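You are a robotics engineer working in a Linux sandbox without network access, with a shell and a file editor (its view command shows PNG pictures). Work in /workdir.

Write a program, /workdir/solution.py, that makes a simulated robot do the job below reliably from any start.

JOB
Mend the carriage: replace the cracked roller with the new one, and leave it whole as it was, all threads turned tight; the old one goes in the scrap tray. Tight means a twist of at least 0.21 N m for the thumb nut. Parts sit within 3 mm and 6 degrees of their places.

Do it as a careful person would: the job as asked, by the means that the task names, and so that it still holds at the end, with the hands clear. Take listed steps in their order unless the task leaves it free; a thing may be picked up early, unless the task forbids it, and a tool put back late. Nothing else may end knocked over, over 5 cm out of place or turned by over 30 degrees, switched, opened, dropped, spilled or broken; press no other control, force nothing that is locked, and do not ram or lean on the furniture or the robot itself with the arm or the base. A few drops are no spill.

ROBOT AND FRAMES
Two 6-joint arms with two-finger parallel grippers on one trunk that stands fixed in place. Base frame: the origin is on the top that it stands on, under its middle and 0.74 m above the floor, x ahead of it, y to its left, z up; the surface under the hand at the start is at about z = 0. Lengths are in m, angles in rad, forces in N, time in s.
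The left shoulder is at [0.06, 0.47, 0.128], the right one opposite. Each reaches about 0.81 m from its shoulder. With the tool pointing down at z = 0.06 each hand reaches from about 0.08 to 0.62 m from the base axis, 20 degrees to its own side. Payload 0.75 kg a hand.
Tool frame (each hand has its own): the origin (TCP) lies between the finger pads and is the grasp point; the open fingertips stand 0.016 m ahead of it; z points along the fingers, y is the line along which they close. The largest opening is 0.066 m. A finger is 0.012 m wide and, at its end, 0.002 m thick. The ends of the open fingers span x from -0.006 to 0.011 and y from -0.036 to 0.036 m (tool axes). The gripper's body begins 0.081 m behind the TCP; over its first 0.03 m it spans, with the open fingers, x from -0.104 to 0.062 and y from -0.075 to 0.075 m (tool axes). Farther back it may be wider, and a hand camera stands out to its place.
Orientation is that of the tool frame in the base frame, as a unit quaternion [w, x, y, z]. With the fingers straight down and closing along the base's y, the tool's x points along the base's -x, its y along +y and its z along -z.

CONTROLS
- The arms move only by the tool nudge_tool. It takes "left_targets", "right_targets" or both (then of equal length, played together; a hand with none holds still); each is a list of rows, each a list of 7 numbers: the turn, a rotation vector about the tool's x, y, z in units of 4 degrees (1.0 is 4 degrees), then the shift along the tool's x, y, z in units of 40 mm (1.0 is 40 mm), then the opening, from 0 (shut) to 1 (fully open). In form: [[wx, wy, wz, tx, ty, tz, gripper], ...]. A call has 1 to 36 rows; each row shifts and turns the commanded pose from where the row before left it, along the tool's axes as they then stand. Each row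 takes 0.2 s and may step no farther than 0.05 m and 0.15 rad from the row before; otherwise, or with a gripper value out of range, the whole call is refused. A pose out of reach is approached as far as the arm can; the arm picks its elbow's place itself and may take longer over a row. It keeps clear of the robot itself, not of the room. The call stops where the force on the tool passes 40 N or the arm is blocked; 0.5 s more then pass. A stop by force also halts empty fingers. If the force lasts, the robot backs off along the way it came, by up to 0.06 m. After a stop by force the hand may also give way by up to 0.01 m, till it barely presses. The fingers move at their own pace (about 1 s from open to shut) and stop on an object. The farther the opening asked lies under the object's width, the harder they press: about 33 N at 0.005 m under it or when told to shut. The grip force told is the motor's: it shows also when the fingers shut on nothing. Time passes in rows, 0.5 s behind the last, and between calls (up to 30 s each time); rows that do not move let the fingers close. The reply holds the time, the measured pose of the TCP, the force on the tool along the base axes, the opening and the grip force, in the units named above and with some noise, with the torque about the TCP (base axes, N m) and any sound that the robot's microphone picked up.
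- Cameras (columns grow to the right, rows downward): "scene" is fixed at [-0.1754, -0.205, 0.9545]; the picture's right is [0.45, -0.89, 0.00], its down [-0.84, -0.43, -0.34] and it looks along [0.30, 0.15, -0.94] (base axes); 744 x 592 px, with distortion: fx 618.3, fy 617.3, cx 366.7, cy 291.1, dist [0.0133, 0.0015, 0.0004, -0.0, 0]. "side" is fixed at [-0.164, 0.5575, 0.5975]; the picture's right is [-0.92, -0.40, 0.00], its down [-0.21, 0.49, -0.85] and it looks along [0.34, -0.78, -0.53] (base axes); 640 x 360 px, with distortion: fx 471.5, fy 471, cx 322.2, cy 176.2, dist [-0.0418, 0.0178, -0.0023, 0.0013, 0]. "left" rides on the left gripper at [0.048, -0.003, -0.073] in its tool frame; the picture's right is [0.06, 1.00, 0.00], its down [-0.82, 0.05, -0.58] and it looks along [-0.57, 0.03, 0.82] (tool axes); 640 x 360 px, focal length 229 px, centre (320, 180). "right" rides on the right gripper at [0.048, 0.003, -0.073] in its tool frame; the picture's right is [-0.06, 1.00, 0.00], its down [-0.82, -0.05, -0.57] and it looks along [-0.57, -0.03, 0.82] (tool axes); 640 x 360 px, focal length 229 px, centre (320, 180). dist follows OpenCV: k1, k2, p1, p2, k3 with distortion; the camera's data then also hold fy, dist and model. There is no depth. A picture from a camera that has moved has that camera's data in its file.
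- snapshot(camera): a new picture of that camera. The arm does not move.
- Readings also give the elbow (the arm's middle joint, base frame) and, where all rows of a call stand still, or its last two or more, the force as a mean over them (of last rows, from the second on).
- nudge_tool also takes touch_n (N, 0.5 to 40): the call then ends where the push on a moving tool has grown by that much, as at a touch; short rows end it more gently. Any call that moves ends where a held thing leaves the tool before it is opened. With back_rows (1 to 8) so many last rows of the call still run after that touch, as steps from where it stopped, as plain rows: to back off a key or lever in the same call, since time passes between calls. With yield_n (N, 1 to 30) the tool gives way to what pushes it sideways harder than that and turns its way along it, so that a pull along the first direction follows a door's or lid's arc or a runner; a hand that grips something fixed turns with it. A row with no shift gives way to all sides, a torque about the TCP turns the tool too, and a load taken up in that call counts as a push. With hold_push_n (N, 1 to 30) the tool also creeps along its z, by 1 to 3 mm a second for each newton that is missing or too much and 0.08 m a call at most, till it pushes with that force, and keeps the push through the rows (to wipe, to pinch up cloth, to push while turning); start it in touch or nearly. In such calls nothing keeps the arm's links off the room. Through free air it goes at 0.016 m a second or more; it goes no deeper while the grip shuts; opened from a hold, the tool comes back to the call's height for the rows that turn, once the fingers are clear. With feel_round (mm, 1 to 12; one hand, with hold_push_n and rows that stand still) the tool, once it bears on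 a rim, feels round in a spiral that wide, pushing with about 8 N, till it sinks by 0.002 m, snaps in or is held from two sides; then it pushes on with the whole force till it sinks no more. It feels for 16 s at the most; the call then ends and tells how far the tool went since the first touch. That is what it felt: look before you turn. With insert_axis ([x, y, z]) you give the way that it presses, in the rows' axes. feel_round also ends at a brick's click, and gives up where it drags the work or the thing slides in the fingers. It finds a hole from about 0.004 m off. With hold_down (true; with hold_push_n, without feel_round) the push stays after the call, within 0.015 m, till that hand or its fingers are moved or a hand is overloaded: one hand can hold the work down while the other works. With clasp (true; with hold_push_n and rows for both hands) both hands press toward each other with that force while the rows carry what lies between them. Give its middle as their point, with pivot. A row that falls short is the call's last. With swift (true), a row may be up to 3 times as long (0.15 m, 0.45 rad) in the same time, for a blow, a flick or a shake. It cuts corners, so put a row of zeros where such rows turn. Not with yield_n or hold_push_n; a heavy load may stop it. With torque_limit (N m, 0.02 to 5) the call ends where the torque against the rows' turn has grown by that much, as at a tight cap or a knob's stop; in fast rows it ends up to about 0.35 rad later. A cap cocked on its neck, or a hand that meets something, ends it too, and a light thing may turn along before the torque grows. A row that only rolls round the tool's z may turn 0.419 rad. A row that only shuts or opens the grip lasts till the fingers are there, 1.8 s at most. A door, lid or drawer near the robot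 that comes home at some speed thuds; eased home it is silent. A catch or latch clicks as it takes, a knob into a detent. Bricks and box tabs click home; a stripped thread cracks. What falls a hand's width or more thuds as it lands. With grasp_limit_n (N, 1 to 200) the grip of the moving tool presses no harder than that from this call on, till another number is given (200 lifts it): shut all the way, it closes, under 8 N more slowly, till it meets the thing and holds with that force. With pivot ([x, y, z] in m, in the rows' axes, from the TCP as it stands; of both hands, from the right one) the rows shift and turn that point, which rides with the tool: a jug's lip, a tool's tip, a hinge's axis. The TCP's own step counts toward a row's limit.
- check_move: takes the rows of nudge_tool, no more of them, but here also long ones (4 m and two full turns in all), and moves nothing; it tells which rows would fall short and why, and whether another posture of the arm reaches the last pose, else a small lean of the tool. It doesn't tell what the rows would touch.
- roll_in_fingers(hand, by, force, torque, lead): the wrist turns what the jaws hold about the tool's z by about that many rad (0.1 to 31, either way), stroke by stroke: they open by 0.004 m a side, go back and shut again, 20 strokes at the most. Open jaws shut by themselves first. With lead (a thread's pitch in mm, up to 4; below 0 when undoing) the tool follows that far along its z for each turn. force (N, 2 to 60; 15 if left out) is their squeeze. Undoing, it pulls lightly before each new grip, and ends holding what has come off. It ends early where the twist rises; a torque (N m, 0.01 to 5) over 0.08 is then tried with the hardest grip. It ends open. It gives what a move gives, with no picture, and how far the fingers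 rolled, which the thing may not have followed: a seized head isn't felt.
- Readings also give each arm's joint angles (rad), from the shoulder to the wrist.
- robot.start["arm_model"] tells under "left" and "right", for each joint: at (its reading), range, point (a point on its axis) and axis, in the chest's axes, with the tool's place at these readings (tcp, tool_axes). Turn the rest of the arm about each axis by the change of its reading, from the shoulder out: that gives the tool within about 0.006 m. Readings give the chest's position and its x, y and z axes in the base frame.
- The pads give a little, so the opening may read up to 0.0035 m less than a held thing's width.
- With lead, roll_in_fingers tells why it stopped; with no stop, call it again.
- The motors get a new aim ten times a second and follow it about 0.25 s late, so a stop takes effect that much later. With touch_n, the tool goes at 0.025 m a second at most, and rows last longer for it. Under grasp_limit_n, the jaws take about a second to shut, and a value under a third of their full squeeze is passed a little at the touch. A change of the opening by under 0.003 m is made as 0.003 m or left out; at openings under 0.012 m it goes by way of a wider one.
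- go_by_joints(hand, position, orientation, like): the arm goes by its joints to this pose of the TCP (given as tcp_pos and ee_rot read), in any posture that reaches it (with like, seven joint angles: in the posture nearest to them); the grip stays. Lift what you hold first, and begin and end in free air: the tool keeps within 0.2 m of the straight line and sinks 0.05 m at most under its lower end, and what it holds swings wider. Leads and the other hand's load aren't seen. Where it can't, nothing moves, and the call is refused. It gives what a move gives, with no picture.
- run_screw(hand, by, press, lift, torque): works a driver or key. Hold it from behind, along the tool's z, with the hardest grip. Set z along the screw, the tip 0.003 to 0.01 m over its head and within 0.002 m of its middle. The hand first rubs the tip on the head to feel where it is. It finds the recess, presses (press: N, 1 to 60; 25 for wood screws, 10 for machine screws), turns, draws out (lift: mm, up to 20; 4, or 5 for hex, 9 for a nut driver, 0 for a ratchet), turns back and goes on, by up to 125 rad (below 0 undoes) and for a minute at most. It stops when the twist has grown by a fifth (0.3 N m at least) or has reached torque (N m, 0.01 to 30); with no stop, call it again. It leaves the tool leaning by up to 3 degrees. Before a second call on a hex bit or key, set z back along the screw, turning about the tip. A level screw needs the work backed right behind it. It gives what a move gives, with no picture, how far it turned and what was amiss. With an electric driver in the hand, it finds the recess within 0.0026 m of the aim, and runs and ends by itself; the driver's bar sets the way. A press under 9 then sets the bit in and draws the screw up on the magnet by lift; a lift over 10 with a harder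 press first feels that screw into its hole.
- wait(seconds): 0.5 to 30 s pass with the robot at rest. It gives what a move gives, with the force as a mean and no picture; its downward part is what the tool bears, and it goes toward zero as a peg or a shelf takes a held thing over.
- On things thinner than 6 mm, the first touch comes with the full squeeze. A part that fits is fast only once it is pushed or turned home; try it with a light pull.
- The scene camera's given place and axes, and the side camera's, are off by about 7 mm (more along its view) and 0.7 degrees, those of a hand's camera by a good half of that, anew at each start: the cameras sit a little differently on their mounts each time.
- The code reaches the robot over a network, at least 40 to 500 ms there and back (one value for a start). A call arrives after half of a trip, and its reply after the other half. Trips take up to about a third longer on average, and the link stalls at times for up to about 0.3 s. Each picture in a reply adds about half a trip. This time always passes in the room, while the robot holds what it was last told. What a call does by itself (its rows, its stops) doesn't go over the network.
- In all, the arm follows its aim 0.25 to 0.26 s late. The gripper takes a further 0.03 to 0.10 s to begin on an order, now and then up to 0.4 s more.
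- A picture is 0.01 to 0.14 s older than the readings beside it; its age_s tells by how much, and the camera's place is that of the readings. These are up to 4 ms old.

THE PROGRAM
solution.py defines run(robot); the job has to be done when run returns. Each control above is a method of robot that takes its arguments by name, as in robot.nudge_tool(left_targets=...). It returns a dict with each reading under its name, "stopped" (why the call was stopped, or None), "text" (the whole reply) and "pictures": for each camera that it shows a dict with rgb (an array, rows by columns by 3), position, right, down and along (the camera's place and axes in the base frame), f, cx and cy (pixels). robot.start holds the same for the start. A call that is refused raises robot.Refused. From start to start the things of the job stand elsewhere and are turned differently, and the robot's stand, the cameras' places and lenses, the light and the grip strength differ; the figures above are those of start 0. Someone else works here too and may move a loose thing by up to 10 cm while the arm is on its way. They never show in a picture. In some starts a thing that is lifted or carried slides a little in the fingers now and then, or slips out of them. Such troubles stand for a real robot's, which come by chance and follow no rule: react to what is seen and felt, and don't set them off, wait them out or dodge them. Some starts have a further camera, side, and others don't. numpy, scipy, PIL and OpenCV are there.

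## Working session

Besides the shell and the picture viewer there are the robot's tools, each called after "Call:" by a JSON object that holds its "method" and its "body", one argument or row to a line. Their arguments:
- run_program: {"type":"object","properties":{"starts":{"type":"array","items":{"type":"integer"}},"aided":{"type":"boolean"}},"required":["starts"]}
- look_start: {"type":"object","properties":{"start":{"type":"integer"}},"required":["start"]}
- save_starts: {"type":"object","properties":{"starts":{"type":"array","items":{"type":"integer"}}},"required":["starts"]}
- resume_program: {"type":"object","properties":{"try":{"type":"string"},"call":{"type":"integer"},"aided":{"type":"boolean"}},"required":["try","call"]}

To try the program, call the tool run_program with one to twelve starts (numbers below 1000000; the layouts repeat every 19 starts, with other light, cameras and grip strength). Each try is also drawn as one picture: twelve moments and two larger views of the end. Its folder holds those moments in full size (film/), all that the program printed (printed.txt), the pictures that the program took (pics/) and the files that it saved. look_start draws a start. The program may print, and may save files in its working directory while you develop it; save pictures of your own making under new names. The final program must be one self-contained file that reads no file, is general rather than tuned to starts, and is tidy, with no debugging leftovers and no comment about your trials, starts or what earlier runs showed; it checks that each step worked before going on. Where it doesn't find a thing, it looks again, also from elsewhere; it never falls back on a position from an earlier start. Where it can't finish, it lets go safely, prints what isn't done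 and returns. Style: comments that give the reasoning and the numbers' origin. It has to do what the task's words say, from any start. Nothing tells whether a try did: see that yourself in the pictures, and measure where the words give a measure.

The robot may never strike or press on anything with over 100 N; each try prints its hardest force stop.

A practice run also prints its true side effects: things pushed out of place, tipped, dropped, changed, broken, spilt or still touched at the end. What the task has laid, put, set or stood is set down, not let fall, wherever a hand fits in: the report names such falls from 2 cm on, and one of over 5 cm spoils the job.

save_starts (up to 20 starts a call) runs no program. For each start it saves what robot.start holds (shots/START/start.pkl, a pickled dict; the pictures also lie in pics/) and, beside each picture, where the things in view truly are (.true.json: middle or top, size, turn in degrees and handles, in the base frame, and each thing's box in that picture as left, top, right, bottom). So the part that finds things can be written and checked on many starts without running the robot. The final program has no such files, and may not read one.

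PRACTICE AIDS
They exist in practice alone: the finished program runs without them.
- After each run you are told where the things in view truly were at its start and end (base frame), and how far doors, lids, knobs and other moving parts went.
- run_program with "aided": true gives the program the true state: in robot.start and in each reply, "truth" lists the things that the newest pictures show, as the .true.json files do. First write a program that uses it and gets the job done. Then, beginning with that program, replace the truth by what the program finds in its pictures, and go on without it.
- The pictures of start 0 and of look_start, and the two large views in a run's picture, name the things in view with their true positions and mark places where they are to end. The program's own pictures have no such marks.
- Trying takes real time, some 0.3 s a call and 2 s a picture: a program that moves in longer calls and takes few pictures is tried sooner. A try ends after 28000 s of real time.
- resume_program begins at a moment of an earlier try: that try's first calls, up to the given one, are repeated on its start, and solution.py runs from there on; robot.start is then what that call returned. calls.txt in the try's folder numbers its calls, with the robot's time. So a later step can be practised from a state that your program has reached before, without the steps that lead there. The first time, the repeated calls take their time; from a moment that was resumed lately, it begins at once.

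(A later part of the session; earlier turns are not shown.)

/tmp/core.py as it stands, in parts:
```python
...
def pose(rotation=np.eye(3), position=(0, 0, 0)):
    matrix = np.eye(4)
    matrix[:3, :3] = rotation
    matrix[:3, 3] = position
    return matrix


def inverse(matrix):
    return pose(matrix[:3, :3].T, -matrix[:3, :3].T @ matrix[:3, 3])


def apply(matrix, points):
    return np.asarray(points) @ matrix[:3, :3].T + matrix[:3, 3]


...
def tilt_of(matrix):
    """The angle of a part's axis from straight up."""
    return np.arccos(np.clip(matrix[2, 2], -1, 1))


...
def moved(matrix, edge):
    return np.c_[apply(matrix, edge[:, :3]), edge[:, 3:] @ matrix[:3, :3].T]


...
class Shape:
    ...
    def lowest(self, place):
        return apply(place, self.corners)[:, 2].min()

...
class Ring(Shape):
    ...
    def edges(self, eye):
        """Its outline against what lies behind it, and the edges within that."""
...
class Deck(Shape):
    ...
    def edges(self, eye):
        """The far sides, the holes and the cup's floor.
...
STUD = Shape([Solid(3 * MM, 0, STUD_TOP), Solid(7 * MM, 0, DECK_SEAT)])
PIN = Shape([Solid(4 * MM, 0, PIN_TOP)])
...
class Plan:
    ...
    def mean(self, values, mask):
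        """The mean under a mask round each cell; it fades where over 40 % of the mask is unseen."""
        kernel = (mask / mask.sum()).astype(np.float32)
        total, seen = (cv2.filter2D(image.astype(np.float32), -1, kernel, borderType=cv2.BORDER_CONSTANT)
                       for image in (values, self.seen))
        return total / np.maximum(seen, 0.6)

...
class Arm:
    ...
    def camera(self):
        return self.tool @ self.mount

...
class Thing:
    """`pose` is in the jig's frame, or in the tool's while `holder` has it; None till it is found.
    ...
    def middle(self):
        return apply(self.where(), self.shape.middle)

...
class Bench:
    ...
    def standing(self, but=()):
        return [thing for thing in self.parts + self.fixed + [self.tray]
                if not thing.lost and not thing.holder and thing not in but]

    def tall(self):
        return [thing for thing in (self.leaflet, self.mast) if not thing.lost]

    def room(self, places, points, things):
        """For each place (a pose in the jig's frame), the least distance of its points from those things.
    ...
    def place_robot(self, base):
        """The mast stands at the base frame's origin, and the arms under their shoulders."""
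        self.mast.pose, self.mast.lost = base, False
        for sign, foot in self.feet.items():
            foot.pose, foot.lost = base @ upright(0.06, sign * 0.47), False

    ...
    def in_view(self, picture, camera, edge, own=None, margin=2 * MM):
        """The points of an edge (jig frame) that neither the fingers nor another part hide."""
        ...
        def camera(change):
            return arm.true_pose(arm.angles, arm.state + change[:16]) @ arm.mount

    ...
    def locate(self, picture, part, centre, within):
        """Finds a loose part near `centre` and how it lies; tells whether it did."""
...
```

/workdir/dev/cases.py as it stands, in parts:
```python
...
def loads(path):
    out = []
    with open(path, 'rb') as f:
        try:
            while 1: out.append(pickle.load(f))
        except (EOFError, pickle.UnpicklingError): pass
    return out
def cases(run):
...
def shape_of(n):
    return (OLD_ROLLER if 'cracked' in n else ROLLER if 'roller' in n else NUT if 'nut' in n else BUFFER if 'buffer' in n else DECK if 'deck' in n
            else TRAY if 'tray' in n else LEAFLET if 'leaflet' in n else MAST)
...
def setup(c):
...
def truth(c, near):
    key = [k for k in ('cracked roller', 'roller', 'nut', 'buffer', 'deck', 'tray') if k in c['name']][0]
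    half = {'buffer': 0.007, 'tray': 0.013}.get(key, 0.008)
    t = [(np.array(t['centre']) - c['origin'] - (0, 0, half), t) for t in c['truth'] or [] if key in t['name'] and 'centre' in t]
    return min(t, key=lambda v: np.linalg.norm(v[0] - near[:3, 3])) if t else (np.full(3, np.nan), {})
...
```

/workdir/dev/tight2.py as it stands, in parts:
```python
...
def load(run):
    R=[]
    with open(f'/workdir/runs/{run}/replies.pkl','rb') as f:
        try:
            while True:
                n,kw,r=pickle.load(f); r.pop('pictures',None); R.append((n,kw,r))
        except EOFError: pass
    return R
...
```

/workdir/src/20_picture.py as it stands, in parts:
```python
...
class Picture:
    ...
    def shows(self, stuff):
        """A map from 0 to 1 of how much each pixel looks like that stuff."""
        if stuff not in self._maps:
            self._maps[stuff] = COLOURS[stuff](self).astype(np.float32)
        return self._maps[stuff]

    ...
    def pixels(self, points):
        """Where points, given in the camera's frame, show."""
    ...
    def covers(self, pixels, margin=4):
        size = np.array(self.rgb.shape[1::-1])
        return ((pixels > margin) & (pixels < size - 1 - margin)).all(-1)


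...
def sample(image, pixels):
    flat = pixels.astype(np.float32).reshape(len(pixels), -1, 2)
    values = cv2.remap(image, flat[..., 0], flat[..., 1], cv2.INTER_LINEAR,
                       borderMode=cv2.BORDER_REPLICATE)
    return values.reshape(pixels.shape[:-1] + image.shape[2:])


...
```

```bash
cd /workdir && cat src/40_arm.py; cat dev/evalc.py dev/phantom.py dev/build.sh
```

```text
# ---------------------------------------------------------------- one arm

JOINTS = [0, 1, 3, 4, 5, 6]  # the third of the seven readings is no joint on this arm
WAIST, SHOULDER, ELBOW, FOREARM, WRIST, ROLL = range(6)
# A joint rests until its command is this far from it (rad; measured by reversing small steps).
FRICTION = np.array([4.5, 11, 7.5, 2.5, 3, 4.5]) * 1e-3
# What the joint offsets don't explain of the true pose: 0.15 degrees and 0.5 mm, as measured.
LOCAL_SPREAD = np.diag(np.r_[[0.15 * DEG] * 3, [0.5 * MM] * 3] ** 2)


class Arm:
    """Moves one hand to true poses in the jig's frame.

    The readings are off by up to 6 degrees, mostly through a fixed offset in each joint. The
    state holds these six offsets, the jig's place in the base frame (x, y, z, yaw) and a small
    local remainder (six numbers). Every picture of the jig improves it, as in a Kalman filter.
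    """

    def __init__(self, robot, side):
        self.robot, self.side, self.sign = robot, side, 1 if side == "left" else -1
        model, chest = robot.start["arm_model"][side], np.array(robot.start["chest position"])
        self.model_angles = np.array(model["at"])[JOINTS]
        self.limits = np.array(model["range"])[JOINTS]
        self.points = np.array(model["point"])[JOINTS] + chest
        self.axes = np.array(model["axis"])[JOINTS]
        self.axes /= np.linalg.norm(self.axes, axis=1, keepdims=True)
        self.model_tool = pose(nearest_rotation(np.transpose(model["tool_axes"])), model["tcp"] + chest)
        self.state = np.zeros(16)
        self.spread = np.diag(np.r_[np.array([2, 0.6, 1, 3, 3, 2]) * DEG, 18 * MM, 18 * MM, 3 * MM, 1.5 * DEG,
                                    np.zeros(6)] ** 2)
        self.spread[10:, 10:] = LOCAL_SPREAD
        self.grip, self.load = WIDE_OPEN, None
        self.angles = self.model_angles
        self.take_reply(robot.start, lost_aim=True)
        # The camera's place in the tool's frame, as stated and as it truly is.
        self.stated_mount = inverse(self.forward(self.angles)) @ Picture(robot.start["pictures"][side]).given_pose
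        self.mount = self.stated_mount

    # ---- kinematics

    def links(self, angles):
        """How the base and each of the six links have moved from the model's posture."""
        turns = Rotation.from_rotvec(self.axes * (angles - self.model_angles)[:, None]).as_matrix()
        links = [np.eye(4)]
        for turn, point in zip(turns, self.points):
            links.append(links[-1] @ pose(turn, point - turn @ point))
        return np.array(links)

    def forward(self, angles):
        return self.links(angles)[-1] @ self.model_tool

    def backward(self, target, angles):
        """Newton's method for the joint angles near those given; None where the pose is out of reach."""
        for _ in range(20):
            links = self.links(angles)
            tool = links[-1] @ self.model_tool
            error = untwist(pose(target[:3, :3] @ tool[:3, :3].T, (target - tool)[:3, 3]))
            if abs(error).max() < 1e-6:
                return angles
            axes, points = (np.einsum("nij,nj->ni", links[:-1, :3, :3], at) for at in (self.axes, self.points))
            slope = np.c_[axes, np.cross(axes, tool[:3, 3] - points - links[:-1, :3, 3])].T
            step = np.linalg.lstsq(slope, error, rcond=1e-3)[0]
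            angles = angles + step * min(1, 0.5 / abs(step).max())
        return None

    def true_pose(self, angles, state=None):
        state = self.state if state is None else state
        return inverse(upright(*state[6:10])) @ self.forward(angles + state[:6]) @ twist(state[10:])

    def true_backward(self, target, angles):
        offsets = self.state[:6]
        angles = self.backward(upright(*self.state[6:10]) @ target @ inverse(twist(self.state[10:])), angles + offsets)
        return None if angles is None else angles - offsets

    def is_sound(self, angles, margin):
        """Whether a posture keeps off the joints' ends, a straight elbow or wrist, and the mast.

        A `margin` of 1 leaves room for corrections. The forearm meets the mast when its middle
        line comes within 37 mm of the base frame's z axis.
        """
        if angles is None:
            return False
        links, spare = self.links(angles), margin * np.array([0.2, 0.1, 0.3, 1.8, 0.1, 0.2])
        forearm = np.linspace(*(apply(links[joint], self.points[joint]) for joint in (ELBOW, WRIST)), 12)
        return ((angles > self.limits[:, 0] + spare).all() and (angles < self.limits[:, 1] - spare).all()
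                and angles[WRIST] > 0.25 + 0.2 * margin and np.hypot(*forearm.T[:2]).min() > (45 + 20 * margin) * MM)

    def angles_for(self, target, margin=1.0):
        """Joint angles with the elbow up that give a true pose, or None."""
        toward = apply(upright(*self.state[6:10]), target[:3, 3]) - self.points[WAIST]
        if np.hypot(*toward[:2]) > 0.7:
            return None
        waist = -self.sign * np.arctan2(toward[1], toward[0])
        roll = wrapped(waist + self.sign * (yaw_of(target) + self.state[9]))
        angles = self.true_backward(target, np.array([waist, 0.2, 1.6, 0, 1.35, roll]))
        return angles if self.is_sound(angles, margin) else None

    @property
    def tool(self):
        return self.true_pose(self.angles)

    @property
    def camera(self):
        return self.tool @ self.mount

    # ---- readings

    def take_reading(self, read_pose, guess):
        before = self.angles
        angles = self.backward(read_pose, guess)
        self.angles = guess if angles is None else angles
        # The local remainder belongs to one posture and fades as the joints turn.
        keep = np.exp(-np.linalg.norm(self.angles - before) / 0.4)
        self.state[10:] *= keep
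        self.spread[10:] *= keep
        self.spread[:, 10:] *= keep
        self.spread[10:, 10:] += (1 - keep ** 2) * LOCAL_SPREAD
        return self.angles - before

    def take_reply(self, reply, lost_aim=False):
        """lost_aim: the call was stopped, and the command is now about here."""
        w, x, y, z = reply[self.side + "_ee_rot"]
        read_pose = pose(Rotation.from_quat([x, y, z, w]).as_matrix(), reply[self.side + "_tcp_pos"])
        change = self.take_reading(read_pose, np.array(reply[self.side + "_joint angles"])[JOINTS])
        self.opening = reply[self.side + "_opening"]
        self.torque = np.array(reply[self.side + "_torque"])
        if lost_aim:
            self.aim, self.slack = self.angles.copy(), np.zeros(6)
        return change

    def feel_load(self):
        """The opening reads up to 3.5 mm under a held part's width; less, and the part is gone."""
        if self.load and self.opening < 2 * self.load.shape.radius - 6 * MM:
            part = self.release()
            part.lost = True
            raise Mishap(f"the {part.name} slipped out of the fingers")

    def release(self):
        part, self.load = self.load, None
        part.pose, part.holder = part.where(), None
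        return part

    def snapshot(self):
        picture = Picture(self.robot.snapshot(camera=self.side)["pictures"][self.side])
        change = self.take_reading(picture.given_pose @ inverse(self.stated_mount), self.angles)
        self.slack = np.clip(self.slack - change, -FRICTION, FRICTION)
        picture.hidden = finger_shadow(picture, inverse(self.mount), self.opening)
        return picture

    def calibrate_mount(self, picture):
        """Finds where the camera truly sits from the outline of the open fingers."""
        def to_camera(state):
            return inverse(self.stated_mount @ twist(state))

        # The fingers are the darkest third of the picture's lower half.
        side = 2 * ramp(picture.light - np.percentile(picture.light[200:], 30), 0.55, 0.2) - 1
        edge = finger_edges(WIDE_OPEN)
        shifts = grid([0], [0], [0], *[np.linspace(-12, 12, 17)] * 2, np.linspace(-24, 24, 17))
        start = best_start(picture, to_camera, edge, side, shifts * MM, 4)
        spread = np.diag(np.r_[[0.2 * DEG] * 3, 4 * MM, 4 * MM, 8 * MM] ** 2)
        fit = Fit(picture, lambda state: [to_camera(state)], lambda *_: [(0, edge, side)], spread, (12, 6, 3, 2), start)
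        if fit.share > 0.45:
            self.mount = inverse(to_camera(fit.state))
            picture.hidden = finger_shadow(picture, inverse(self.mount), self.opening)
        return fit.share > 0.45

    # ---- moves

    def play(self, path, relax=False, **options):
        """Sends the joints along a path of angles, each with the lead that its friction needs.

        A joint that keeps its lead creeps on by up to 4 mm when shaken; `relax` takes the leads off.
        """
        rows, aim, slack, angles = [], self.aim, self.slack, self.angles
        for goal in path:
            turning = abs(goal - angles) > 1e-3
            lead = np.where(turning, np.sign(goal - angles) * FRICTION, 0 if relax else slack)
            new_aim = aim + np.where(turning, goal - angles, 0) + lead - slack
            step = untwist(inverse(self.forward(aim)) @ self.forward(new_aim))
            rows.append([*step[:3] / (4 * DEG), *step[3:] / 0.04, self.grip / WIDE_OPEN])
            aim, slack, angles = new_aim, lead, np.where(turning, goal, angles)
        reply = self.robot.nudge_tool(**{self.side + "_targets": np.array(rows).tolist()}, **options)
        stopped = reply["stopped"] or next((key for key in reply if "out of reach" in key), None)
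        change = self.take_reply(reply, lost_aim=bool(stopped))
        if not stopped:
            left_over = np.clip(self.slack + (aim - self.aim) - change, -FRICTION, FRICTION)
            self.slack = np.where((abs(change) > 3e-3) & (change * slack > 0), slack, left_over)
            self.aim = aim
        self.feel_load()
        if stopped:
            raise Mishap(f"the {self.side} arm was stopped: {stopped}")

    def turning(self, start, goal, step):
        """Postures from start to goal, without the start, in even steps that each fit into a row."""
        change = untwist(inverse(self.forward(start)) @ self.forward(goal))
        if np.linalg.norm(change[3:]) < 1.1 * step and np.linalg.norm(change[:3]) < 0.105 and abs(goal - start).max() < 0.25:
            return [goal]
        middle = (start + goal) / 2
        return self.turning(start, middle, step) + self.turning(middle, goal, step)

    def line(self, start, angles, target, step):
        """Poses along a straight line, at most `step` and 0.1 rad apart, without the start."""
        yaws = [yaw_of(tool) for tool in (start, target)]
        leans = [untwist(inverse(pointing_down(0, 0, 0, yaw)) @ tool)[:3] for yaw, tool in zip(yaws, (start, target))]
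        turn, goal = wrapped(yaws[1] - yaws[0]), self.angles_for(target, 0.2)
        if goal is not None:  # the last joint decides which way round, which may be the long way
            by_joints = self.sign * ((goal - angles)[ROLL] - (goal - angles)[WAIST])
            turn = by_joints + wrapped(turn - by_joints)
        shift, lean = target[:3, 3] - start[:3, 3], leans[1] - leans[0]
        count = int(max(np.linalg.norm(shift) / step, (abs(turn) + np.linalg.norm(lean)) / 0.1)) + 1
        return [pointing_down(*start[:3, 3] + shift * share, yaws[0] + turn * share)
                @ twist(np.r_[leans[0] + lean * share, 0, 0, 0]) for share in np.arange(1, count + 1) / count]

    def path_through(self, targets, step):
        """Postures from the present one along straight lines through true poses.

        Where the arm cannot follow a line, its joints turn evenly to where it can again.
        """
        path, here = [self.angles], self.tool
        for target in targets:
            for tool in self.line(here, path[-1], target, step):
                angles = self.true_backward(tool, path[-1])
                if not self.is_sound(angles, 0.2):
                    angles = self.angles_for(tool, 0.2)
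                if angles is not None:
                    path += self.turning(path[-1], angles, step)
            here = target
        if angles is None:
            raise Mishap(f"the {self.side} arm cannot reach {np.round(here[:3, 3], 3)}")
        return path

    def move(self, *targets, step=25 * MM, **options):
        """Straight lines through true poses; `step` is the length of a row (0.2 s)."""
        path = self.path_through(targets, step)
        # Short last rows let the joints creep up to the goal and not swing past it.
        path = path[1:-1] + [path[-2] + (path[-1] - path[-2]) * share for share in (0.6, 0.9, 1)]
        for first in range(0, len(path), 36):
            self.play(path[first:first + 36], **options)

    def roll(self, turn, rate=0.4, **options):
        """Turns the last joint alone; above zero is anticlockwise as seen from above."""
        count = int(abs(turn) / rate) + 1
        rows = [[0, 0, -turn / count / (4 * DEG), 0, 0, 0, self.grip / WIDE_OPEN]] * count
        reply = self.robot.nudge_tool(**{self.side + "_targets": rows}, **options)
        self.aim[ROLL] += self.sign * turn
        self.slack[ROLL] += self.sign * turn
        change = self.take_reply(reply, lost_aim=bool(reply["stopped"]))
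        if not reply["stopped"]:
            self.slack = np.clip(self.slack - change, -FRICTION, FRICTION)
        return reply

    def settle(self, target, point=(0, 0, 0), within=1.0 * MM, height_within=1.2 * MM, yaw_within=2 * DEG):
        """Brings a point that rides with the tool to where the target pose has it.

        The big joints stick and then jump by a millimetre or two, so the last bit is done with
        the wrist's joints, which have a short lever, and the shoulder, which mostly lifts.
        """
        def error(angles):
            tool = self.true_pose(angles)
            turn = untwist(pose(target[:3, :3] @ tool[:3, :3].T))[:3]
            return np.r_[turn, apply(target, point) - apply(tool, point)]

        for patience in np.linspace(1, 1.7, 8):
            off = error(self.angles) / patience
            level, high, turned = np.hypot(*off[3:5]), abs(off[5]) > height_within, abs(off[2]) > yaw_within
            off *= patience
            if level > 3 * MM or np.hypot(*off[:2]) > 1.2 * DEG:
                joints, wanted = list(range(6)), list(range(6))
            elif level > within or high or turned:
                joints = [FOREARM, WRIST] + [SHOULDER] * int(high) + [ROLL] * int(turned)
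                wanted = [3, 4] + [5] * int(high) + [2] * int(turned)
            else:
                return True
            goal = self.angles.copy()
            goal[joints] -= np.linalg.solve(derivative(error, goal)[np.ix_(wanted, joints)], off[wanted])
            if not self.is_sound(goal, 0.1):
                break
            self.play((self.turning(self.angles, goal, 9 * MM) + [goal])[:36])
        return False

        self.grip = opening
        self.play([self.angles] * 2, relax=True)


class Trouble(Exception):
    """A step that could not be done."""


class Mishap(Trouble):
    """A part got away or a move was stopped; the step can be begun anew."""


"""Re-runs locate / measure_load on stored cases and prints those that differ from the truth."""
import sys; sys.path.insert(0,'/workdir/dev')
from cases import *
import time
for kind in sys.argv[1:]:
    K=pickle.load(open(f'/tmp/{kind}cases.pkl','rb')); bad=0; errs=[]; t0=time.time()
    for c in K:
        b,part,p=setup(c); p0,t=c['true']
        if c['held']: b.measure_load(p,part); ok=True
        elif len(c['args'])==1: continue
        else: ok=b.locate(p,part,*c['args'])
        mid=p0+part.shape.middle; vis=p.covers(p.pixels(apply(inverse(p.camera),mid)),10) and sample(p.hidden,p.pixels(apply(inverse(p.camera),mid[None])))[0]<0.5
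        if not ok:
            if vis: print(kind,c['run'][9:],c['n'],'NOT FOUND',t['tilt'],mid*1000); bad+=1
            continue
        e=(part.middle()-mid)*1000; tl=np.degrees(tilt_of(part.where())); tt=t['tilt']
        if not part.shape.boss: tl,tt=min(tl,180-tl),min(tt,180-tt)
        if c['held']: errs.append(np.r_[e,abs(tl-tt)])
        if abs(tl-tt)>6 or np.linalg.norm(e)>(3 if c['held'] else 6):
            print(kind,c['run'][9:],c['n'],'held' if c['held'] else 'loose',f'tilt {tl:.0f}/{tt}',e,f'd {np.linalg.norm(p.camera[:3,3]-mid)*1000:.0f}',mid*1000,'' if vis else 'unseen'); bad+=1
    errs=np.array(errs); print(kind,'bad',bad,'of',len(K),'held err med',np.median(errs,0),'p90',np.percentile(abs(errs),90,axis=0),f'{time.time()-t0:.0f}s')
"""Looks for parts that aren't there, in stored pictures."""
import sys; sys.path.insert(0,'/workdir/dev')
from cases import *
import time
N={}
for run in sys.argv[2:]:
    R=loads(f'/workdir/runs/{run}/replies.pkl'); C=loads(f'/workdir/runs/{run}/cases.pkl')
    origin=np.r_[[t for t in R[0][2]['truth'] if t['name']=='cup deck'][0]['centre'][:2],0]
    for c in C:
        if c['held'] or len(c['args'])!=2 or 'tray' in c['name']: continue
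        c['data']=list(R[c['n']][2]['pictures'].values())[0]; c['origin']=origin
        b,part,p=setup(c); b.place_robot(b.mast.pose)
        if not b.locate(p,part,*c['args']): continue
        if np.linalg.norm(truth(c,part.pose)[0]-part.pose[:3,3])>0.02: part.lost=True
        centre=c['tool'][:2,3]
        for name in sys.argv[1].split(','):
            ph=Thing(name,shape_of(name)); 
            if ph.shape is DECK: continue
            ok=b.locate(p,ph,centre,0.2); N[name]=N.get(name,np.zeros(2,int))+(1,ok)
            if ok:
                print(run,c['n'],name,ph.middle()*1000,f'tilt {np.degrees(tilt_of(ph.pose)):.0f} low {ph.shape.lowest(ph.pose)*1000:.0f}',flush=True)
                im=canvas(p,1); dots(im,model_px(b,p,ph,ph.pose),(0,255,255),1); cv2.putText(im,f'{run} {c["n"]} {name}',(5,20),0,.6,(0,255,255),2); cv2.imwrite(f'/tmp/ph/{run}_{c["n"]}_{name}.jpg',im)
print(N)
#!/bin/bash
# usage: build.sh [tail files...]  -> solution.py
cd /workdir; cat $(ls src/[0-8]*.py) "$@" > solution.py; python3 -m py_compile solution.py
```

```bash
cd /workdir && cat dev/cases.py | head -80; ls /tmp/ph | wc -l; ls /tmp/ph | head -50; ls runs | grep -E '^01[5-8]' | tr '\n' ' '
```

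```text
"""Offline re-runs of the fits on the cases of a run."""
import sys, os, pickle, subprocess
subprocess.run('cat /workdir/src/[1-5]*.py > /tmp/core.$$; mv /tmp/core.$$ /tmp/core.py', shell=True)
sys.path.insert(0, '/tmp')
from core import *
np.set_printoptions(suppress=True, precision=1, linewidth=200)
def loads(path):
    out = []
    with open(path, 'rb') as f:
        try:
            while 1: out.append(pickle.load(f))
        except (EOFError, pickle.UnpicklingError): pass
    return out
def cases(run):
    cache = f'/workdir/runs/{run}/cases_full.pkl'
    if os.path.exists(cache): return pickle.load(open(cache, 'rb'))
    R = loads(f'/workdir/runs/{run}/replies.pkl'); C = loads(f'/workdir/runs/{run}/cases.pkl')
    deck = [t for t in R[0][2].get('truth', []) if t['name'] == 'cup deck']
    for c in C:
        c['data'] = list(R[c['n']][2]['pictures'].values())[0]; c['origin'] = np.r_[deck[0]['centre'][:2], 0] if deck else None; c['run'] = run
    pickle.dump(C, open(cache, 'wb'))
    return C
def shape_of(n):
    return (OLD_ROLLER if 'cracked' in n else ROLLER if 'roller' in n else NUT if 'nut' in n else BUFFER if 'buffer' in n else DECK if 'deck' in n
            else TRAY if 'tray' in n else LEAFLET if 'leaflet' in n else MAST)
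class Holder: pass
def setup(c):
    b = Bench(None)
    named = {p.name: p for p in b.parts if p.name != 'roller'}
    part = named.get(c['name']) or (b.tray if 'tray' in c['name'] else Thing(c['name'], shape_of(c['name'])))
    others = [Thing(n, shape_of(n), T) for n, T in c['others']]
    b.parts = [o for o in others if o.shape not in (TRAY, LEAFLET, MAST)] + [part] * (part is not b.tray)
    for o in others:
        for own in (b.tray, b.leaflet, b.mast):
            if own.name == o.name: own.pose, own.lost = o.pose, False
    for o in b.parts:
        if o.name == 'deck': b.deck = o
    p = Picture(c['data']); p.camera = c['camera']; p.hidden = finger_shadow(p, inverse(c['camera']) @ c['tool'], c['opening'])
    if c['held']:
        part.holder = Holder(); part.holder.tool = c['tool']; part.pose = inverse(c['tool']) @ c['guess']
    else: part.pose = c['guess']
    part.lost = part.pose is None
    return b, part, p
def truth(c, near):
    key = [k for k in ('cracked roller', 'roller', 'nut', 'buffer', 'deck', 'tray') if k in c['name']][0]
    half = {'buffer': 0.007, 'tray': 0.013}.get(key, 0.008)
    t = [(np.array(t['centre']) - c['origin'] - (0, 0, half), t) for t in c['truth'] or [] if key in t['name'] and 'centre' in t]
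    return min(t, key=lambda v: np.linalg.norm(v[0] - near[:3, 3])) if t else (np.full(3, np.nan), {})
def canvas(p, k=2, g=0.7):
    return np.ascontiguousarray(cv2.resize(255 * (p.rgb[..., ::-1] / 255) ** g, None, fx=k, fy=k, interpolation=cv2.INTER_CUBIC).clip(0, 255).astype(np.uint8))
def dots(im, px, colour, k=2):
    for u in px: cv2.circle(im, tuple(np.round((u + .5) * k - .5).astype(int)), 1, colour, -1)
def model_px(b, p, part, place):
    e = moved(place, np.vstack(part.shape.edges(apply(inverse(place), p.camera[:3, 3]))))
    e = e[b.in_view(p, p.camera, e, part, 0.5 * MM)]
    return p.pixels(apply(inverse(p.camera), e[:, :3]))
69
018_start107_281_buffer.jpg
018_start107_281_cracked roller.jpg
018_start107_335_buffer.jpg
018_start107_335_cracked roller.jpg
018_start107_364_buffer.jpg
018_start107_364_cracked roller.jpg
018_start107_396_cracked roller.jpg
018_start107_509_buffer.jpg
018_start107_509_cracked roller.jpg
018_start116_249_cracked roller.jpg
018_start116_303_cracked roller.jpg
018_start116_329_buffer.jpg
018_start116_332_buffer.jpg
018_start116_332_cracked roller.jpg
018_start116_357_buffer.jpg
018_start116_417_buffer.jpg
018_start116_530_buffer.jpg
018_start119_102_buffer.jpg
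018_start119_125_buffer.jpg
018_start119_128_cracked roller.jpg
018_start119_128_roller.jpg
018_start119_143_buffer.jpg
018_start119_346_cracked roller.jpg
018_start119_377_nut.jpg
018_start119_411_cracked roller.jpg
018_start119_457_buffer.jpg
018_start119_552_buffer.jpg
018_start119_552_cracked roller.jpg
018_start120_26_buffer.jpg
018_start120_273_cracked roller.jpg
018_start120_299_buffer.jpg
018_start120_299_cracked roller.jpg
018_start120_351_buffer.jpg
018_start120_351_cracked roller.jpg
018_start120_360_nut.jpg
018_start120_379_buffer.jpg
018_start120_456_buffer.jpg
018_start120_456_cracked roller.jpg
018_start126_295_cracked roller.jpg
018_start126_352_buffer.jpg
018_start126_515_buffer.jpg
018_start131_296_cracked roller.jpg
018_start131_296_nut.jpg
018_start131_340_buffer.jpg
018_start131_340_cracked roller.jpg
018_start131_388_buffer.jpg
018_start131_499_buffer.jpg
018_start137_237_buffer.jpg
018_start137_237_cracked roller.jpg
018_start137_278_nut.jpg
015_start38 015_start39 015_start40 015_start41 015_start43 015_start45 015_start47 015_start50 015_start52 015_start55 015_start64 015_start69 018_start107 018_start108 018_start112 018_start116 018_start119 018_start120 018_start122 018_start126 018_start131 018_start137 018_start39 018_start55 
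```

```bash
cd /workdir && cat > dev/feat.py <<'EOF'
"""Features of true and of phantom fits."""
import sys; sys.path.insert(0,'/workdir/dev')
from cases import *
def feats(b,p,part):
    sh,place=part.shape,part.pose
    out=moved(place,sh.edges(apply(inverse(place),p.camera[:3,3]))[0])
    mid=apply(place,sh.middle); e=out.copy(); e[:,:3]=mid+0.82*(out[:,:3]-mid)
    px=p.pixels(apply(inverse(p.camera),e[:,:3])); sh_=b.in_view(p,p.camera,e,part)&p.covers(px)
    col=sample(p.shows(sh.colour),px)[sh_].mean() if sh_.any() else -1
    things=[t for t in b.standing(but=[part]) if t not in b.tall() and t.shape not in (STUD,PIN)]
    gap=b.room([place],sh.corners,things)[0]
    return col,gap*1000,sh.lowest(place)*1000,np.degrees(tilt_of(place)),mid*1000
def show(tag,f): print(tag,'col %.2f gap %.0f low %.0f tilt %.0f'%f[:4],f[4],flush=True)
if sys.argv[1]=='true':
    for kind in sys.argv[2:]:
        for c in pickle.load(open(f'/tmp/{kind}cases.pkl','rb')):
            if c['held'] or len(c['args'])==1: continue
            b,part,p=setup(c); p0,t=c['true']
            if b.locate(p,part,*c['args']):
                e=np.linalg.norm(part.middle()-p0-part.shape.middle)*1000
                show(f"T {c['name'].replace(' ','_')} {c['run']} {c['n']} err {e:.0f}",feats(b,p,part))
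else:
    for run in sys.argv[2:]:
        R=loads(f'/workdir/runs/{run}/replies.pkl'); C=loads(f'/workdir/runs/{run}/cases.pkl')
        origin=np.r_[[t for t in R[0][2]['truth'] if t['name']=='cup deck'][0]['centre'][:2],0]
        for c in C:
            if c['held'] or len(c['args'])!=2 or 'tray' in c['name']: continue
            c['data']=list(R[c['n']][2]['pictures'].values())[0]; c['origin']=origin
            b,part,p=setup(c); b.place_robot(b.mast.pose)
            if not b.locate(p,part,*c['args']): continue
            if np.linalg.norm(truth(c,part.pose)[0]-part.pose[:3,3])>0.02: part.lost=True
            else: show(f"T {c['name'].replace(' ','_')} {run} {c['n']} err 0",feats(b,p,part))
            for name in ('buffer','nut','roller','cracked roller'):
                ph=Thing(name,shape_of(name))
                if b.locate(p,ph,c['tool'][:2,3],0.2): show(f"P {name.replace(' ','_')} {run} {c['n']} err 0",feats(b,p,ph))
EOF
(OMP_NUM_THREADS=1 python3 dev/feat.py true buffer nut roller > /tmp/ft.txt 2>&1 &) ; OMP_NUM_THREADS=1 timeout 560 python3 dev/feat.py ph 018_start107 018_start116 018_start119 018_start120 018_start126 018_start131 018_start137 018_start39 > /tmp/fp.txt 2>&1; wc -l /tmp/ft.txt /tmp/fp.txt; grep '^P' /tmp/fp.txt | cut -d' ' -f2,3,4,7- | sort | head -90
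```

```text
  151 /tmp/ft.txt
  184 /tmp/fp.txt
  335 total
buffer 018_start107 281 col 0.30 gap 151 low 0 tilt 29 [-323.  -211.9   15.3]
buffer 018_start107 335 col 0.56 gap -8 low 0 tilt 35 [-2.8 70.8 16.6]
buffer 018_start107 364 col 0.31 gap -8 low 0 tilt 36 [ -2.6 -71.8  16.7]
buffer 018_start107 509 col 0.85 gap -9 low 0 tilt 37 [ 1.1 71.7 16.9]
buffer 018_start116 329 col 0.22 gap -8 low 5 tilt 89 [-32.1  27.1  24. ]
buffer 018_start116 332 col 0.79 gap -6 low 12 tilt 30 [ 3.7 87.  27.7]
buffer 018_start116 357 col 0.40 gap -8 low 0 tilt 43 [  5.9 -74.8  18.1]
buffer 018_start116 417 col 0.37 gap -6 low 12 tilt 37 [ -3.2 -87.7  28.8]
buffer 018_start116 530 col 0.80 gap -9 low 0 tilt 42 [ 0.1 74.  17.8]
buffer 018_start119 102 col 0.46 gap -5 low 13 tilt 55 [  9.3 -85.3  32.4]
buffer 018_start119 125 col 0.53 gap 7 low 50 tilt 55 [ -11.9 -111.6   69. ]
buffer 018_start119 143 col 0.85 gap -8 low 10 tilt 54 [ -1.5 -83.8  29.6]
buffer 018_start119 457 col 0.47 gap -6 low 12 tilt 55 [  9.1 -85.   31.3]
buffer 018_start119 552 col 0.77 gap -9 low 0 tilt 38 [-0.6 72.5 17. ]
buffer 018_start120 26 col 0.21 gap -3 low 24 tilt 70 [-32.5 -59.5  43.9]
buffer 018_start120 299 col 0.77 gap -5 low 13 tilt 28 [ 3.5 87.6 28.1]
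buffer 018_start120 351 col 0.37 gap 10 low 37 tilt 51 [-52.3 -22.4  56.1]
buffer 018_start120 379 col 0.59 gap -8 low 0 tilt 39 [ -4.3 -73.8  17.4]
buffer 018_start120 456 col 0.80 gap -7 low 0 tilt 38 [ 0.3 72.5 17.2]
buffer 018_start126 352 col 0.37 gap -8 low 0 tilt 36 [ -2.8 -71.1  16.8]
buffer 018_start126 515 col 0.84 gap -9 low 0 tilt 40 [ 0.7 72.8 17.3]
buffer 018_start131 340 col 0.69 gap -8 low 8 tilt 31 [ 1.2 81.3 23.7]
buffer 018_start131 388 col 0.49 gap -8 low 0 tilt 42 [ 13.3 -73.3  17.8]
buffer 018_start131 499 col 0.84 gap -8 low 0 tilt 42 [-1.  73.3 17.6]
buffer 018_start137 237 col 0.36 gap -6 low 13 tilt 46 [ 41.4 -35.3  31. ]
buffer 018_start137 281 col 0.89 gap 20 low 36 tilt 2 [-126.7  183.    44. ]
buffer 018_start137 306 col 0.70 gap -9 low 5 tilt 31 [ 2.7 75.8 20.4]
buffer 018_start137 330 col 0.68 gap -6 low 12 tilt 30 [ -3.9 -86.9  27.5]
buffer 018_start137 357 col 0.27 gap -8 low 0 tilt 42 [-15.4 -74.2  17.8]
buffer 018_start137 433 col 0.86 gap -8 low 0 tilt 39 [-0.5 73.3 17.4]
buffer 018_start137 453 col 0.03 gap -7 low 0 tilt 84 [25.7 -7.7 19.5]
buffer 018_start39 245 col 0.39 gap -8 low 0 tilt 28 [-7.7 -0.8 14.9]
buffer 018_start39 343 col 0.73 gap -5 low 13 tilt 28 [ 3.9 87.3 27.6]
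buffer 018_start39 400 col 0.53 gap -8 low 6 tilt 32 [ -2.5 -78.6  21.8]
buffer 018_start39 517 col 0.95 gap -9 low 0 tilt 41 [ 0.4 74.  17.6]
buffer 018_start39 534 col 0.00 gap -6 low 0 tilt 88 [ 32.8 -48.9  19.1]
cracked_roller 018_start107 281 col 0.00 gap -1 low 0 tilt 8 [-161.5 -117.     9.9]
cracked_roller 018_start107 335 col 0.27 gap 17 low 40 tilt 47 [-47.7 110.6  56.3]
cracked_roller 018_start107 364 col 0.28 gap -8 low 0 tilt 36 [  1.6 -68.3  15.3]
cracked_roller 018_start107 396 col 0.06 gap 2 low 33 tilt 55 [-33.4 -98.3  50.1]
cracked_roller 018_start107 509 col 0.05 gap -8 low 0 tilt 39 [19.4 68.  15.6]
cracked_roller 018_start116 249 col -1.00 gap -0 low 0 tilt 0 [ -56.  -147.8    8. ]
cracked_roller 018_start116 303 col -1.00 gap -0 low 19 tilt 2 [24.1 39.8 27.2]
cracked_roller 018_start116 332 col 0.22 gap -8 low -0 tilt 38 [-21.   64.7  15.4]
cracked_roller 018_start119 128 col -1.00 gap -0 low 0 tilt 1 [ -17.  -255.7    8.2]
cracked_roller 018_start119 346 col 0.56 gap -2 low 20 tilt 1 [23.  37.3 28.5]
cracked_roller 018_start119 411 col 0.15 gap -7 low 11 tilt 31 [ 20.8 -78.9  25.3]
cracked_roller 018_start119 552 col 0.18 gap -9 low 0 tilt 38 [-5.4 69.6 15.6]
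cracked_roller 018_start120 273 col -1.00 gap -1 low 19 tilt 0 [24.  39.1 26.9]
cracked_roller 018_start120 299 col 0.36 gap -8 low 0 tilt 37 [20.2 62.4 15.4]
cracked_roller 018_start120 351 col 0.00 gap -4 low 14 tilt 12 [-24.3 -39.3  24.9]
cracked_roller 018_start120 456 col 0.00 gap -8 low 0 tilt 39 [16.9 69.4 15.6]
cracked_roller 018_start126 295 col -1.00 gap -0 low 18 tilt 0 [-24.5  39.2  26.3]
cracked_roller 018_start131 296 col -1.00 gap -0 low 18 tilt 0 [24.7 41.2 25.6]
cracked_roller 018_start131 340 col 0.28 gap -5 low 13 tilt 28 [ 8.8 85.4 27. ]
cracked_roller 018_start137 237 col -1.00 gap -1 low 19 tilt 1 [ 24.7 -39.7  26.9]
cracked_roller 018_start137 330 col 0.27 gap -7 low 0 tilt 42 [-19.1 -64.6  15.9]
cracked_roller 018_start137 433 col 0.22 gap -9 low 0 tilt 40 [-5.3 70.3 15.8]
cracked_roller 018_start39 245 col -1.00 gap -0 low 0 tilt 1 [  62.  -157.6    8.2]
cracked_roller 018_start39 343 col 0.40 gap -9 low 0 tilt 35 [20.  63.9 15.2]
cracked_roller 018_start39 400 col 0.23 gap -8 low -0 tilt 36 [-18.7 -65.2  15.2]
cracked_roller 018_start39 433 col 0.11 gap -9 low 0 tilt 41 [ 21.  -69.   15.9]
cracked_roller 018_start39 517 col 0.35 gap -8 low 0 tilt 38 [-4.6 69.8 15.4]
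nut 018_start119 377 col -1.00 gap -1 low -0 tilt 0 [-23.1 185.    8. ]
nut 018_start120 360 col 1.00 gap -1 low -0 tilt 0 [ -35.5 -176.     8. ]
nut 018_start131 296 col 0.96 gap -0 low -0 tilt 0 [-26.  170.1   8. ]
nut 018_start137 278 col 1.00 gap -1 low -0 tilt 0 [ -24.3 -173.9    8. ]
nut 018_start137 303 col 1.00 gap -1 low -0 tilt 0 [ -24.2 -173.5    8. ]
roller 018_start119 128 col -1.00 gap -0 low 0 tilt 0 [ -17.2 -255.8    8.1]
```

```bash
cd /workdir && cat /tmp/ft.txt /tmp/fp.txt | grep '^T' | awk '{ if ($8<0.75 || $10<-2 || $10>3 || ($14>10 && $14<170)) print }' | cut -d' ' -f2- | sort | head -120; cat /tmp/ft.txt /tmp/fp.txt | grep -c '^T'
```

```text
cracked_roller 011_start3 225 err 0 col 1.00 gap 22 low 0 tilt 0 [ -56.2 -144.     8. ]
cracked_roller 011_start3 227 err 0 col 0.87 gap 22 low 0 tilt 0 [ -56.4 -144.     8.1]
cracked_roller 011_start6 248 err 0 col 0.75 gap -1 low 0 tilt 44 [-98.2 -60.5  16. ]
cracked_roller 011_start6 251 err 4 col 0.99 gap -1 low 0 tilt 65 [-102.   -62.6   16.7]
cracked_roller 011_start6 268 err 0 col 0.97 gap 35 low -0 tilt 0 [ -85.8 -233.8    8. ]
deck 018_start107 312 err 0 col 0.85 gap 32 low -0 tilt 0 [-34.6 272.2   8.3]
deck 018_start116 308 err 0 col 0.82 gap 34 low 0 tilt 0 [-112.5  173.5    8.4]
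deck 018_start119 351 err 0 col 0.89 gap 32 low 0 tilt 0 [-21.5 261.1   8.4]
deck 018_start120 278 err 0 col 0.86 gap 39 low 0 tilt 0 [-102.8  213.4    8. ]
deck 018_start126 300 err 0 col 0.77 gap 35 low 0 tilt 0 [-98.3 213.1   8.2]
deck 018_start131 301 err 0 col 0.64 gap 37 low 0 tilt 0 [-98.2 220.7   8.1]
deck 018_start131 314 err 0 col 0.87 gap 41 low -0 tilt 0 [-101.   220.1    8. ]
deck 018_start131 317 err 0 col 0.67 gap 41 low 0 tilt 0 [-100.5  221.4    8.1]
deck 018_start137 281 err 0 col 0.82 gap 33 low 0 tilt 0 [-113.3  183.2    8.1]
deck 018_start39 321 err 0 col 0.85 gap 32 low 0 tilt 0 [-113.9  181.6    8.2]
left_buffer 011_start1 344 err 2 col 0.97 gap 30 low 0 tilt 0 [ -4.8 240.7   7.1]
left_buffer 011_start1 356 err 1 col 0.97 gap 31 low 0 tilt 0 [ -6.4 241.8   7. ]
left_buffer 011_start1 358 err 1 col 0.97 gap 31 low -0 tilt 0 [ -6.4 242.1   7. ]
left_buffer 011_start10 316 err 2 col 0.96 gap 33 low -0 tilt 0 [ 21.9 223.5   7.1]
left_buffer 011_start11 294 err 1 col 0.97 gap 29 low -0 tilt 0 [-76.6 166.9   7. ]
left_buffer 011_start17 319 err 2 col 0.97 gap 29 low -0 tilt 0 [ 18.4 216.6   7. ]
left_buffer 011_start18 312 err 1 col 0.97 gap 29 low 0 tilt 0 [-31.7 234.9   7.1]
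left_buffer 011_start18 323 err 0 col 0.90 gap 15 low 0 tilt 0 [-30.2 221.1   7. ]
left_buffer 011_start18 325 err 1 col 0.97 gap 16 low 0 tilt 0 [-30.2 221.6   7. ]
left_buffer 011_start2 176 err 1 col 0.96 gap 33 low 0 tilt 0 [-58.8 220.7   7. ]
left_buffer 011_start2 290 err 1 col 0.97 gap 33 low -0 tilt 0 [-58.9 221.    7. ]
left_buffer 011_start3 184 err 0 col 0.96 gap 30 low -0 tilt 0 [-17.6 170.1   7. ]
left_buffer 011_start3 300 err 1 col 0.96 gap 30 low -0 tilt 0 [-17.5 170.5   7. ]
left_buffer 011_start3 313 err 1 col 0.96 gap 40 low 0 tilt 0 [-17.2 180.6   7. ]
left_buffer 011_start6 203 err 1 col 0.90 gap 25 low 0 tilt 0 [-57.2 143.6   7.1]
left_buffer 011_start8 281 err 1 col 0.98 gap 32 low 0 tilt 0 [-75.4 193.4   7. ]
left_buffer 011_start9 373 err 1 col 0.97 gap 32 low 0 tilt 0 [ 41.5 200.    7.1]
left_buffer 018_start107 332 err 0 col 0.99 gap 30 low 0 tilt 0 [-78.9 197.    7. ]
left_buffer 018_start107 335 err 0 col 0.98 gap 30 low 0 tilt 0 [-79.  196.9   7.1]
left_buffer 018_start116 332 err 0 col 0.97 gap 32 low -0 tilt 0 [ 22.1 221.6   7. ]
left_buffer 018_start119 380 err 0 col 0.97 gap 32 low -0 tilt 0 [-80.2 155.8   7. ]
left_buffer 018_start120 299 err 0 col 0.97 gap 30 low 0 tilt 0 [ 17.1 230.2   7. ]
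left_buffer 018_start126 329 err 0 col 0.97 gap 31 low 0 tilt 0 [ 21.1 228.4   7. ]
left_buffer 018_start131 340 err 0 col 0.98 gap 30 low -0 tilt 0 [ -7.2 232.9   7. ]
left_buffer 018_start137 306 err 0 col 0.98 gap 30 low 0 tilt 0 [ 21.8 228.4   7.1]
left_buffer 018_start39 343 err 0 col 0.98 gap 32 low 0 tilt 0 [ 21.4 227.9   7.1]
left_thumb_nut 011_start17 453 err 1 col 0.98 gap 41 low -0 tilt 0 [-26.6 175.    8. ]
left_thumb_nut 011_start17 474 err 1 col 0.58 gap 5 low 63 tilt 0 [ 0.4 69.7 70.6]
left_thumb_nut 011_start3 160 err 0 col 1.00 gap 68 low 0 tilt 180 [-115.   150.1    8. ]
left_thumb_nut 011_start3 162 err 7 col 1.00 gap 74 low 0 tilt 180 [-121.8  150.3    8.1]
left_thumb_nut 011_start3 170 err 0 col 1.00 gap 55 low 0 tilt 180 [-104.2  143.5    8. ]
left_thumb_nut 011_start3 440 err 0 col 1.00 gap 55 low 0 tilt 180 [-104.2  143.4    8. ]
left_thumb_nut 011_start3 450 err 0 col 1.00 gap 64 low 0 tilt 179 [-111.   148.4    8.3]
left_thumb_nut 011_start3 452 err 1 col 1.00 gap 64 low 0 tilt 180 [-111.4  148.8    8. ]
left_thumb_nut 011_start3 468 err 1 col 1.00 gap 1 low 58 tilt 156 [ 8.4 69.7 70.9]
left_thumb_nut 011_start3 470 err 1 col 1.00 gap -1 low 57 tilt 156 [ 8.  69.6 69.5]
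left_thumb_nut 011_start3 472 err 1 col 1.00 gap 0 low 57 tilt 154 [ 8.3 69.8 70.5]
left_thumb_nut 011_start3 510 err 1 col 0.70 gap -1 low 56 tilt 180 [-0.3 70.3 64.3]
left_thumb_nut 011_start3 525 err 1 col 1.00 gap 44 low 0 tilt 180 [-17.2 179.9   8. ]
left_thumb_nut 011_start3 527 err 3 col 1.00 gap 46 low 0 tilt 180 [-16.2 181.4   8.1]
left_thumb_nut 011_start3 546 err 0 col 1.00 gap 44 low 0 tilt 90 [-16.6 180.1  13.8]
left_thumb_nut 011_start3 548 err 0 col 0.86 gap 44 low 0 tilt 90 [-16.7 179.9  13.8]
left_thumb_nut 011_start8 462 err 1 col 1.00 gap 39 low 0 tilt 90 [98.7 92.6 13.8]
left_thumb_nut 011_start8 464 err 1 col 1.00 gap 39 low 0 tilt 90 [99.  93.  13.8]
left_thumb_nut 011_start9 170 err 2 col 1.00 gap 71 low 0 tilt 173 [-135.8  109.3    9.6]
left_thumb_nut 011_start9 172 err 2 col 1.00 gap 74 low 0 tilt 180 [-137.   109.5    8. ]
left_thumb_nut 011_start9 191 err 1 col 1.00 gap 52 low 0 tilt 90 [-18.1 187.7  13.8]
left_thumb_nut 011_start9 193 err 1 col 0.93 gap 51 low 0 tilt 90 [-19.1 187.   13.6]
left_thumb_nut 011_start9 195 err 1 col 1.00 gap 52 low 0 tilt 89 [-17.4 188.3  13.6]
left_thumb_nut 018_start107 509 err 0 col 1.00 gap 46 low 0 tilt 0 [-18.7 181.6   8. ]
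left_thumb_nut 018_start107 546 err 0 col 0.77 gap 5 low 62 tilt 0 [-0.3 70.  70.4]
left_thumb_nut 018_start116 530 err 0 col 1.00 gap 41 low 0 tilt 0 [-22.3 175.8   8. ]
left_thumb_nut 018_start116 551 err 0 col 0.85 gap 6 low 63 tilt 0 [ 0.1 70.1 70.7]
left_thumb_nut 018_start119 552 err 0 col 1.00 gap 52 low -0 tilt 0 [-23.1 186.5   8. ]
left_thumb_nut 018_start119 573 err 0 col 0.66 gap 6 low 62 tilt 1 [-0.2 69.8 69.9]
left_thumb_nut 018_start120 456 err 0 col 1.00 gap 51 low -0 tilt 0 [-26.4 184.7   8. ]
left_thumb_nut 018_start120 475 err 0 col 0.75 gap 6 low 63 tilt 1 [ 0.2 69.5 70.7]
left_thumb_nut 018_start126 515 err 0 col 1.00 gap 85 low -0 tilt 0 [ 73.1 200.3   8. ]
left_thumb_nut 018_start126 518 err 0 col 0.65 gap 85 low -0 tilt 0 [ 72.7 200.7   8. ]
left_thumb_nut 018_start126 540 err 0 col 0.70 gap 6 low 62 tilt 0 [ 0.3 70.2 70.5]
left_thumb_nut 018_start131 499 err 0 col 1.00 gap 39 low -0 tilt 0 [-25.5 173.3   8. ]
left_thumb_nut 018_start131 539 err 0 col 1.00 gap 6 low 63 tilt 0 [ 0.1 69.6 71.1]
left_thumb_nut 018_start137 433 err 0 col 1.00 gap 49 low -0 tilt 0 [-22.6 184.2   8. ]
left_thumb_nut 018_start137 453 err 0 col 0.65 gap 5 low 62 tilt 1 [ 0.3 70.  70.3]
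left_thumb_nut 018_start39 517 err 0 col 1.00 gap 48 low 0 tilt 0 [-23.7 182.6   8. ]
left_thumb_nut 018_start39 534 err 0 col 0.93 gap 6 low 62 tilt 1 [ 0.3 70.4 70.3]
new_roller 011_start1 260 err 1 col 1.00 gap 44 low -0 tilt 0 [  62.2 -157.5    8. ]
new_roller 011_start10 248 err 1 col 1.00 gap 17 low 0 tilt 0 [  82.4 -101.6    8.1]
new_roller 011_start11 245 err 1 col 1.00 gap 22 low -0 tilt 0 [  87.4 -103.6    8.1]
new_roller 011_start17 226 err 1 col 1.00 gap 30 low 0 tilt 0 [ -28.5 -211.5    8.1]
new_roller 011_start17 237 err 1 col 0.91 gap 15 low 0 tilt 87 [ -49.8 -199.6   15.3]
new_roller 011_start17 239 err 1 col 0.60 gap 15 low 0 tilt 87 [ -49.9 -199.6   15.4]
new_roller 011_start17 242 err 1 col 0.73 gap 15 low 0 tilt 88 [ -50.6 -199.7   15.2]
new_roller 011_start17 244 err 1 col 0.62 gap 15 low 0 tilt 88 [ -49.9 -199.5   15.3]
new_roller 011_start18 230 err 0 col 1.00 gap 46 low 0 tilt 0 [-108.8 -228.4    8.1]
new_roller 011_start2 207 err 1 col 1.00 gap 33 low 0 tilt 0 [ -55.7 -147.5    8. ]
new_roller 011_start3 240 err 1 col 0.83 gap 43 low 0 tilt 0 [-108.4  -30.9    8.1]
new_roller 011_start6 282 err 0 col 1.00 gap 40 low 0 tilt 0 [  27.  -183.3    8.1]
new_roller 011_start8 214 err 1 col 1.00 gap 63 low -0 tilt 0 [-117.2 -242.6    8.1]
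new_roller 011_start8 227 err 1 col 1.00 gap 6 low 0 tilt 0 [ -31.5 -129.6    8. ]
new_roller 011_start8 229 err 1 col 1.00 gap 6 low 0 tilt 0 [ -31.3 -129.5    8.1]
new_roller 011_start9 275 err 1 col 1.00 gap 31 low 0 tilt 0 [ -42.  -197.7    8.1]
new_roller 011_start9 288 err 1 col 1.00 gap 26 low 0 tilt 1 [ -34.3 -199.     8.1]
new_roller 011_start9 290 err 1 col 1.00 gap 25 low 0 tilt 0 [ -34.4 -199.4    8.1]
new_roller 018_start107 274 err 0 col 1.00 gap 89 low 0 tilt 0 [-163.  -118.8    8.1]
new_roller 018_start107 281 err 0 col 1.00 gap 88 low -0 tilt 0 [-162.1 -118.7    8. ]
new_roller 018_start116 249 err 0 col 1.00 gap 31 low 0 tilt 0 [ -56.1 -147.9    8. ]
new_roller 018_start119 32 err 0 col 1.00 gap 58 low -0 tilt 0 [ -17.7 -256.6    8. ]
new_roller 018_start119 320 err 0 col 1.00 gap 57 low 0 tilt 0 [ -17.6 -256.9    8.1]
new_roller 018_start120 252 err 0 col 1.00 gap 36 low 0 tilt 0 [  27.1 -183.3    8. ]
new_roller 018_start120 26 err 0 col 1.00 gap 48 low 0 tilt 0 [  27.6 -183.1    8. ]
new_roller 018_start126 269 err 0 col 1.00 gap 28 low -0 tilt 0 [-93.2 -94.1   8.1]
new_roller 018_start131 275 err 0 col 1.00 gap 31 low 0 tilt 0 [ -28.5 -211.8    8.1]
new_roller 018_start137 237 err 0 col 1.00 gap 42 low -0 tilt 0 [107.4  46.1   8.1]
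new_roller 018_start39 245 err 0 col 1.00 gap 44 low 0 tilt 0 [  62.  -157.5    8. ]
right_buffer 011_start1 383 err 1 col 0.97 gap 32 low 0 tilt 0 [ -34.4 -240.3    7. ]
right_buffer 011_start1 401 err 72 col 0.52 gap 3 low 27 tilt 41 [-56.9  26.5  44.4]
right_buffer 011_start1 403 err 85 col 0.36 gap -1 low 17 tilt 65 [-34.9  -6.7  36.9]
right_buffer 011_start1 410 err 258 col 0.61 gap 23 low -0 tilt 0 [ -74.  -172.9    7. ]
right_buffer 011_start1 413 err 1 col 0.97 gap 23 low 0 tilt 0 [ -74.7 -173.     7.1]
right_buffer 011_start10 347 err 2 col 0.98 gap 30 low 0 tilt 0 [  34.2 -170.5    7.1]
right_buffer 011_start11 322 err 1 col 0.98 gap 29 low -0 tilt 0 [  19.2 -223.8    7. ]
right_buffer 011_start11 96 err 5 col 0.97 gap 6 low 0 tilt 25 [  16.8 -130.9   14.3]
right_buffer 011_start17 344 err 1 col 0.96 gap 23 low 0 tilt 0 [92.2  5.1  7. ]
right_buffer 011_start17 92 err 0 col 0.66 gap 23 low 0 tilt 0 [91.9  5.6  7. ]
266
```

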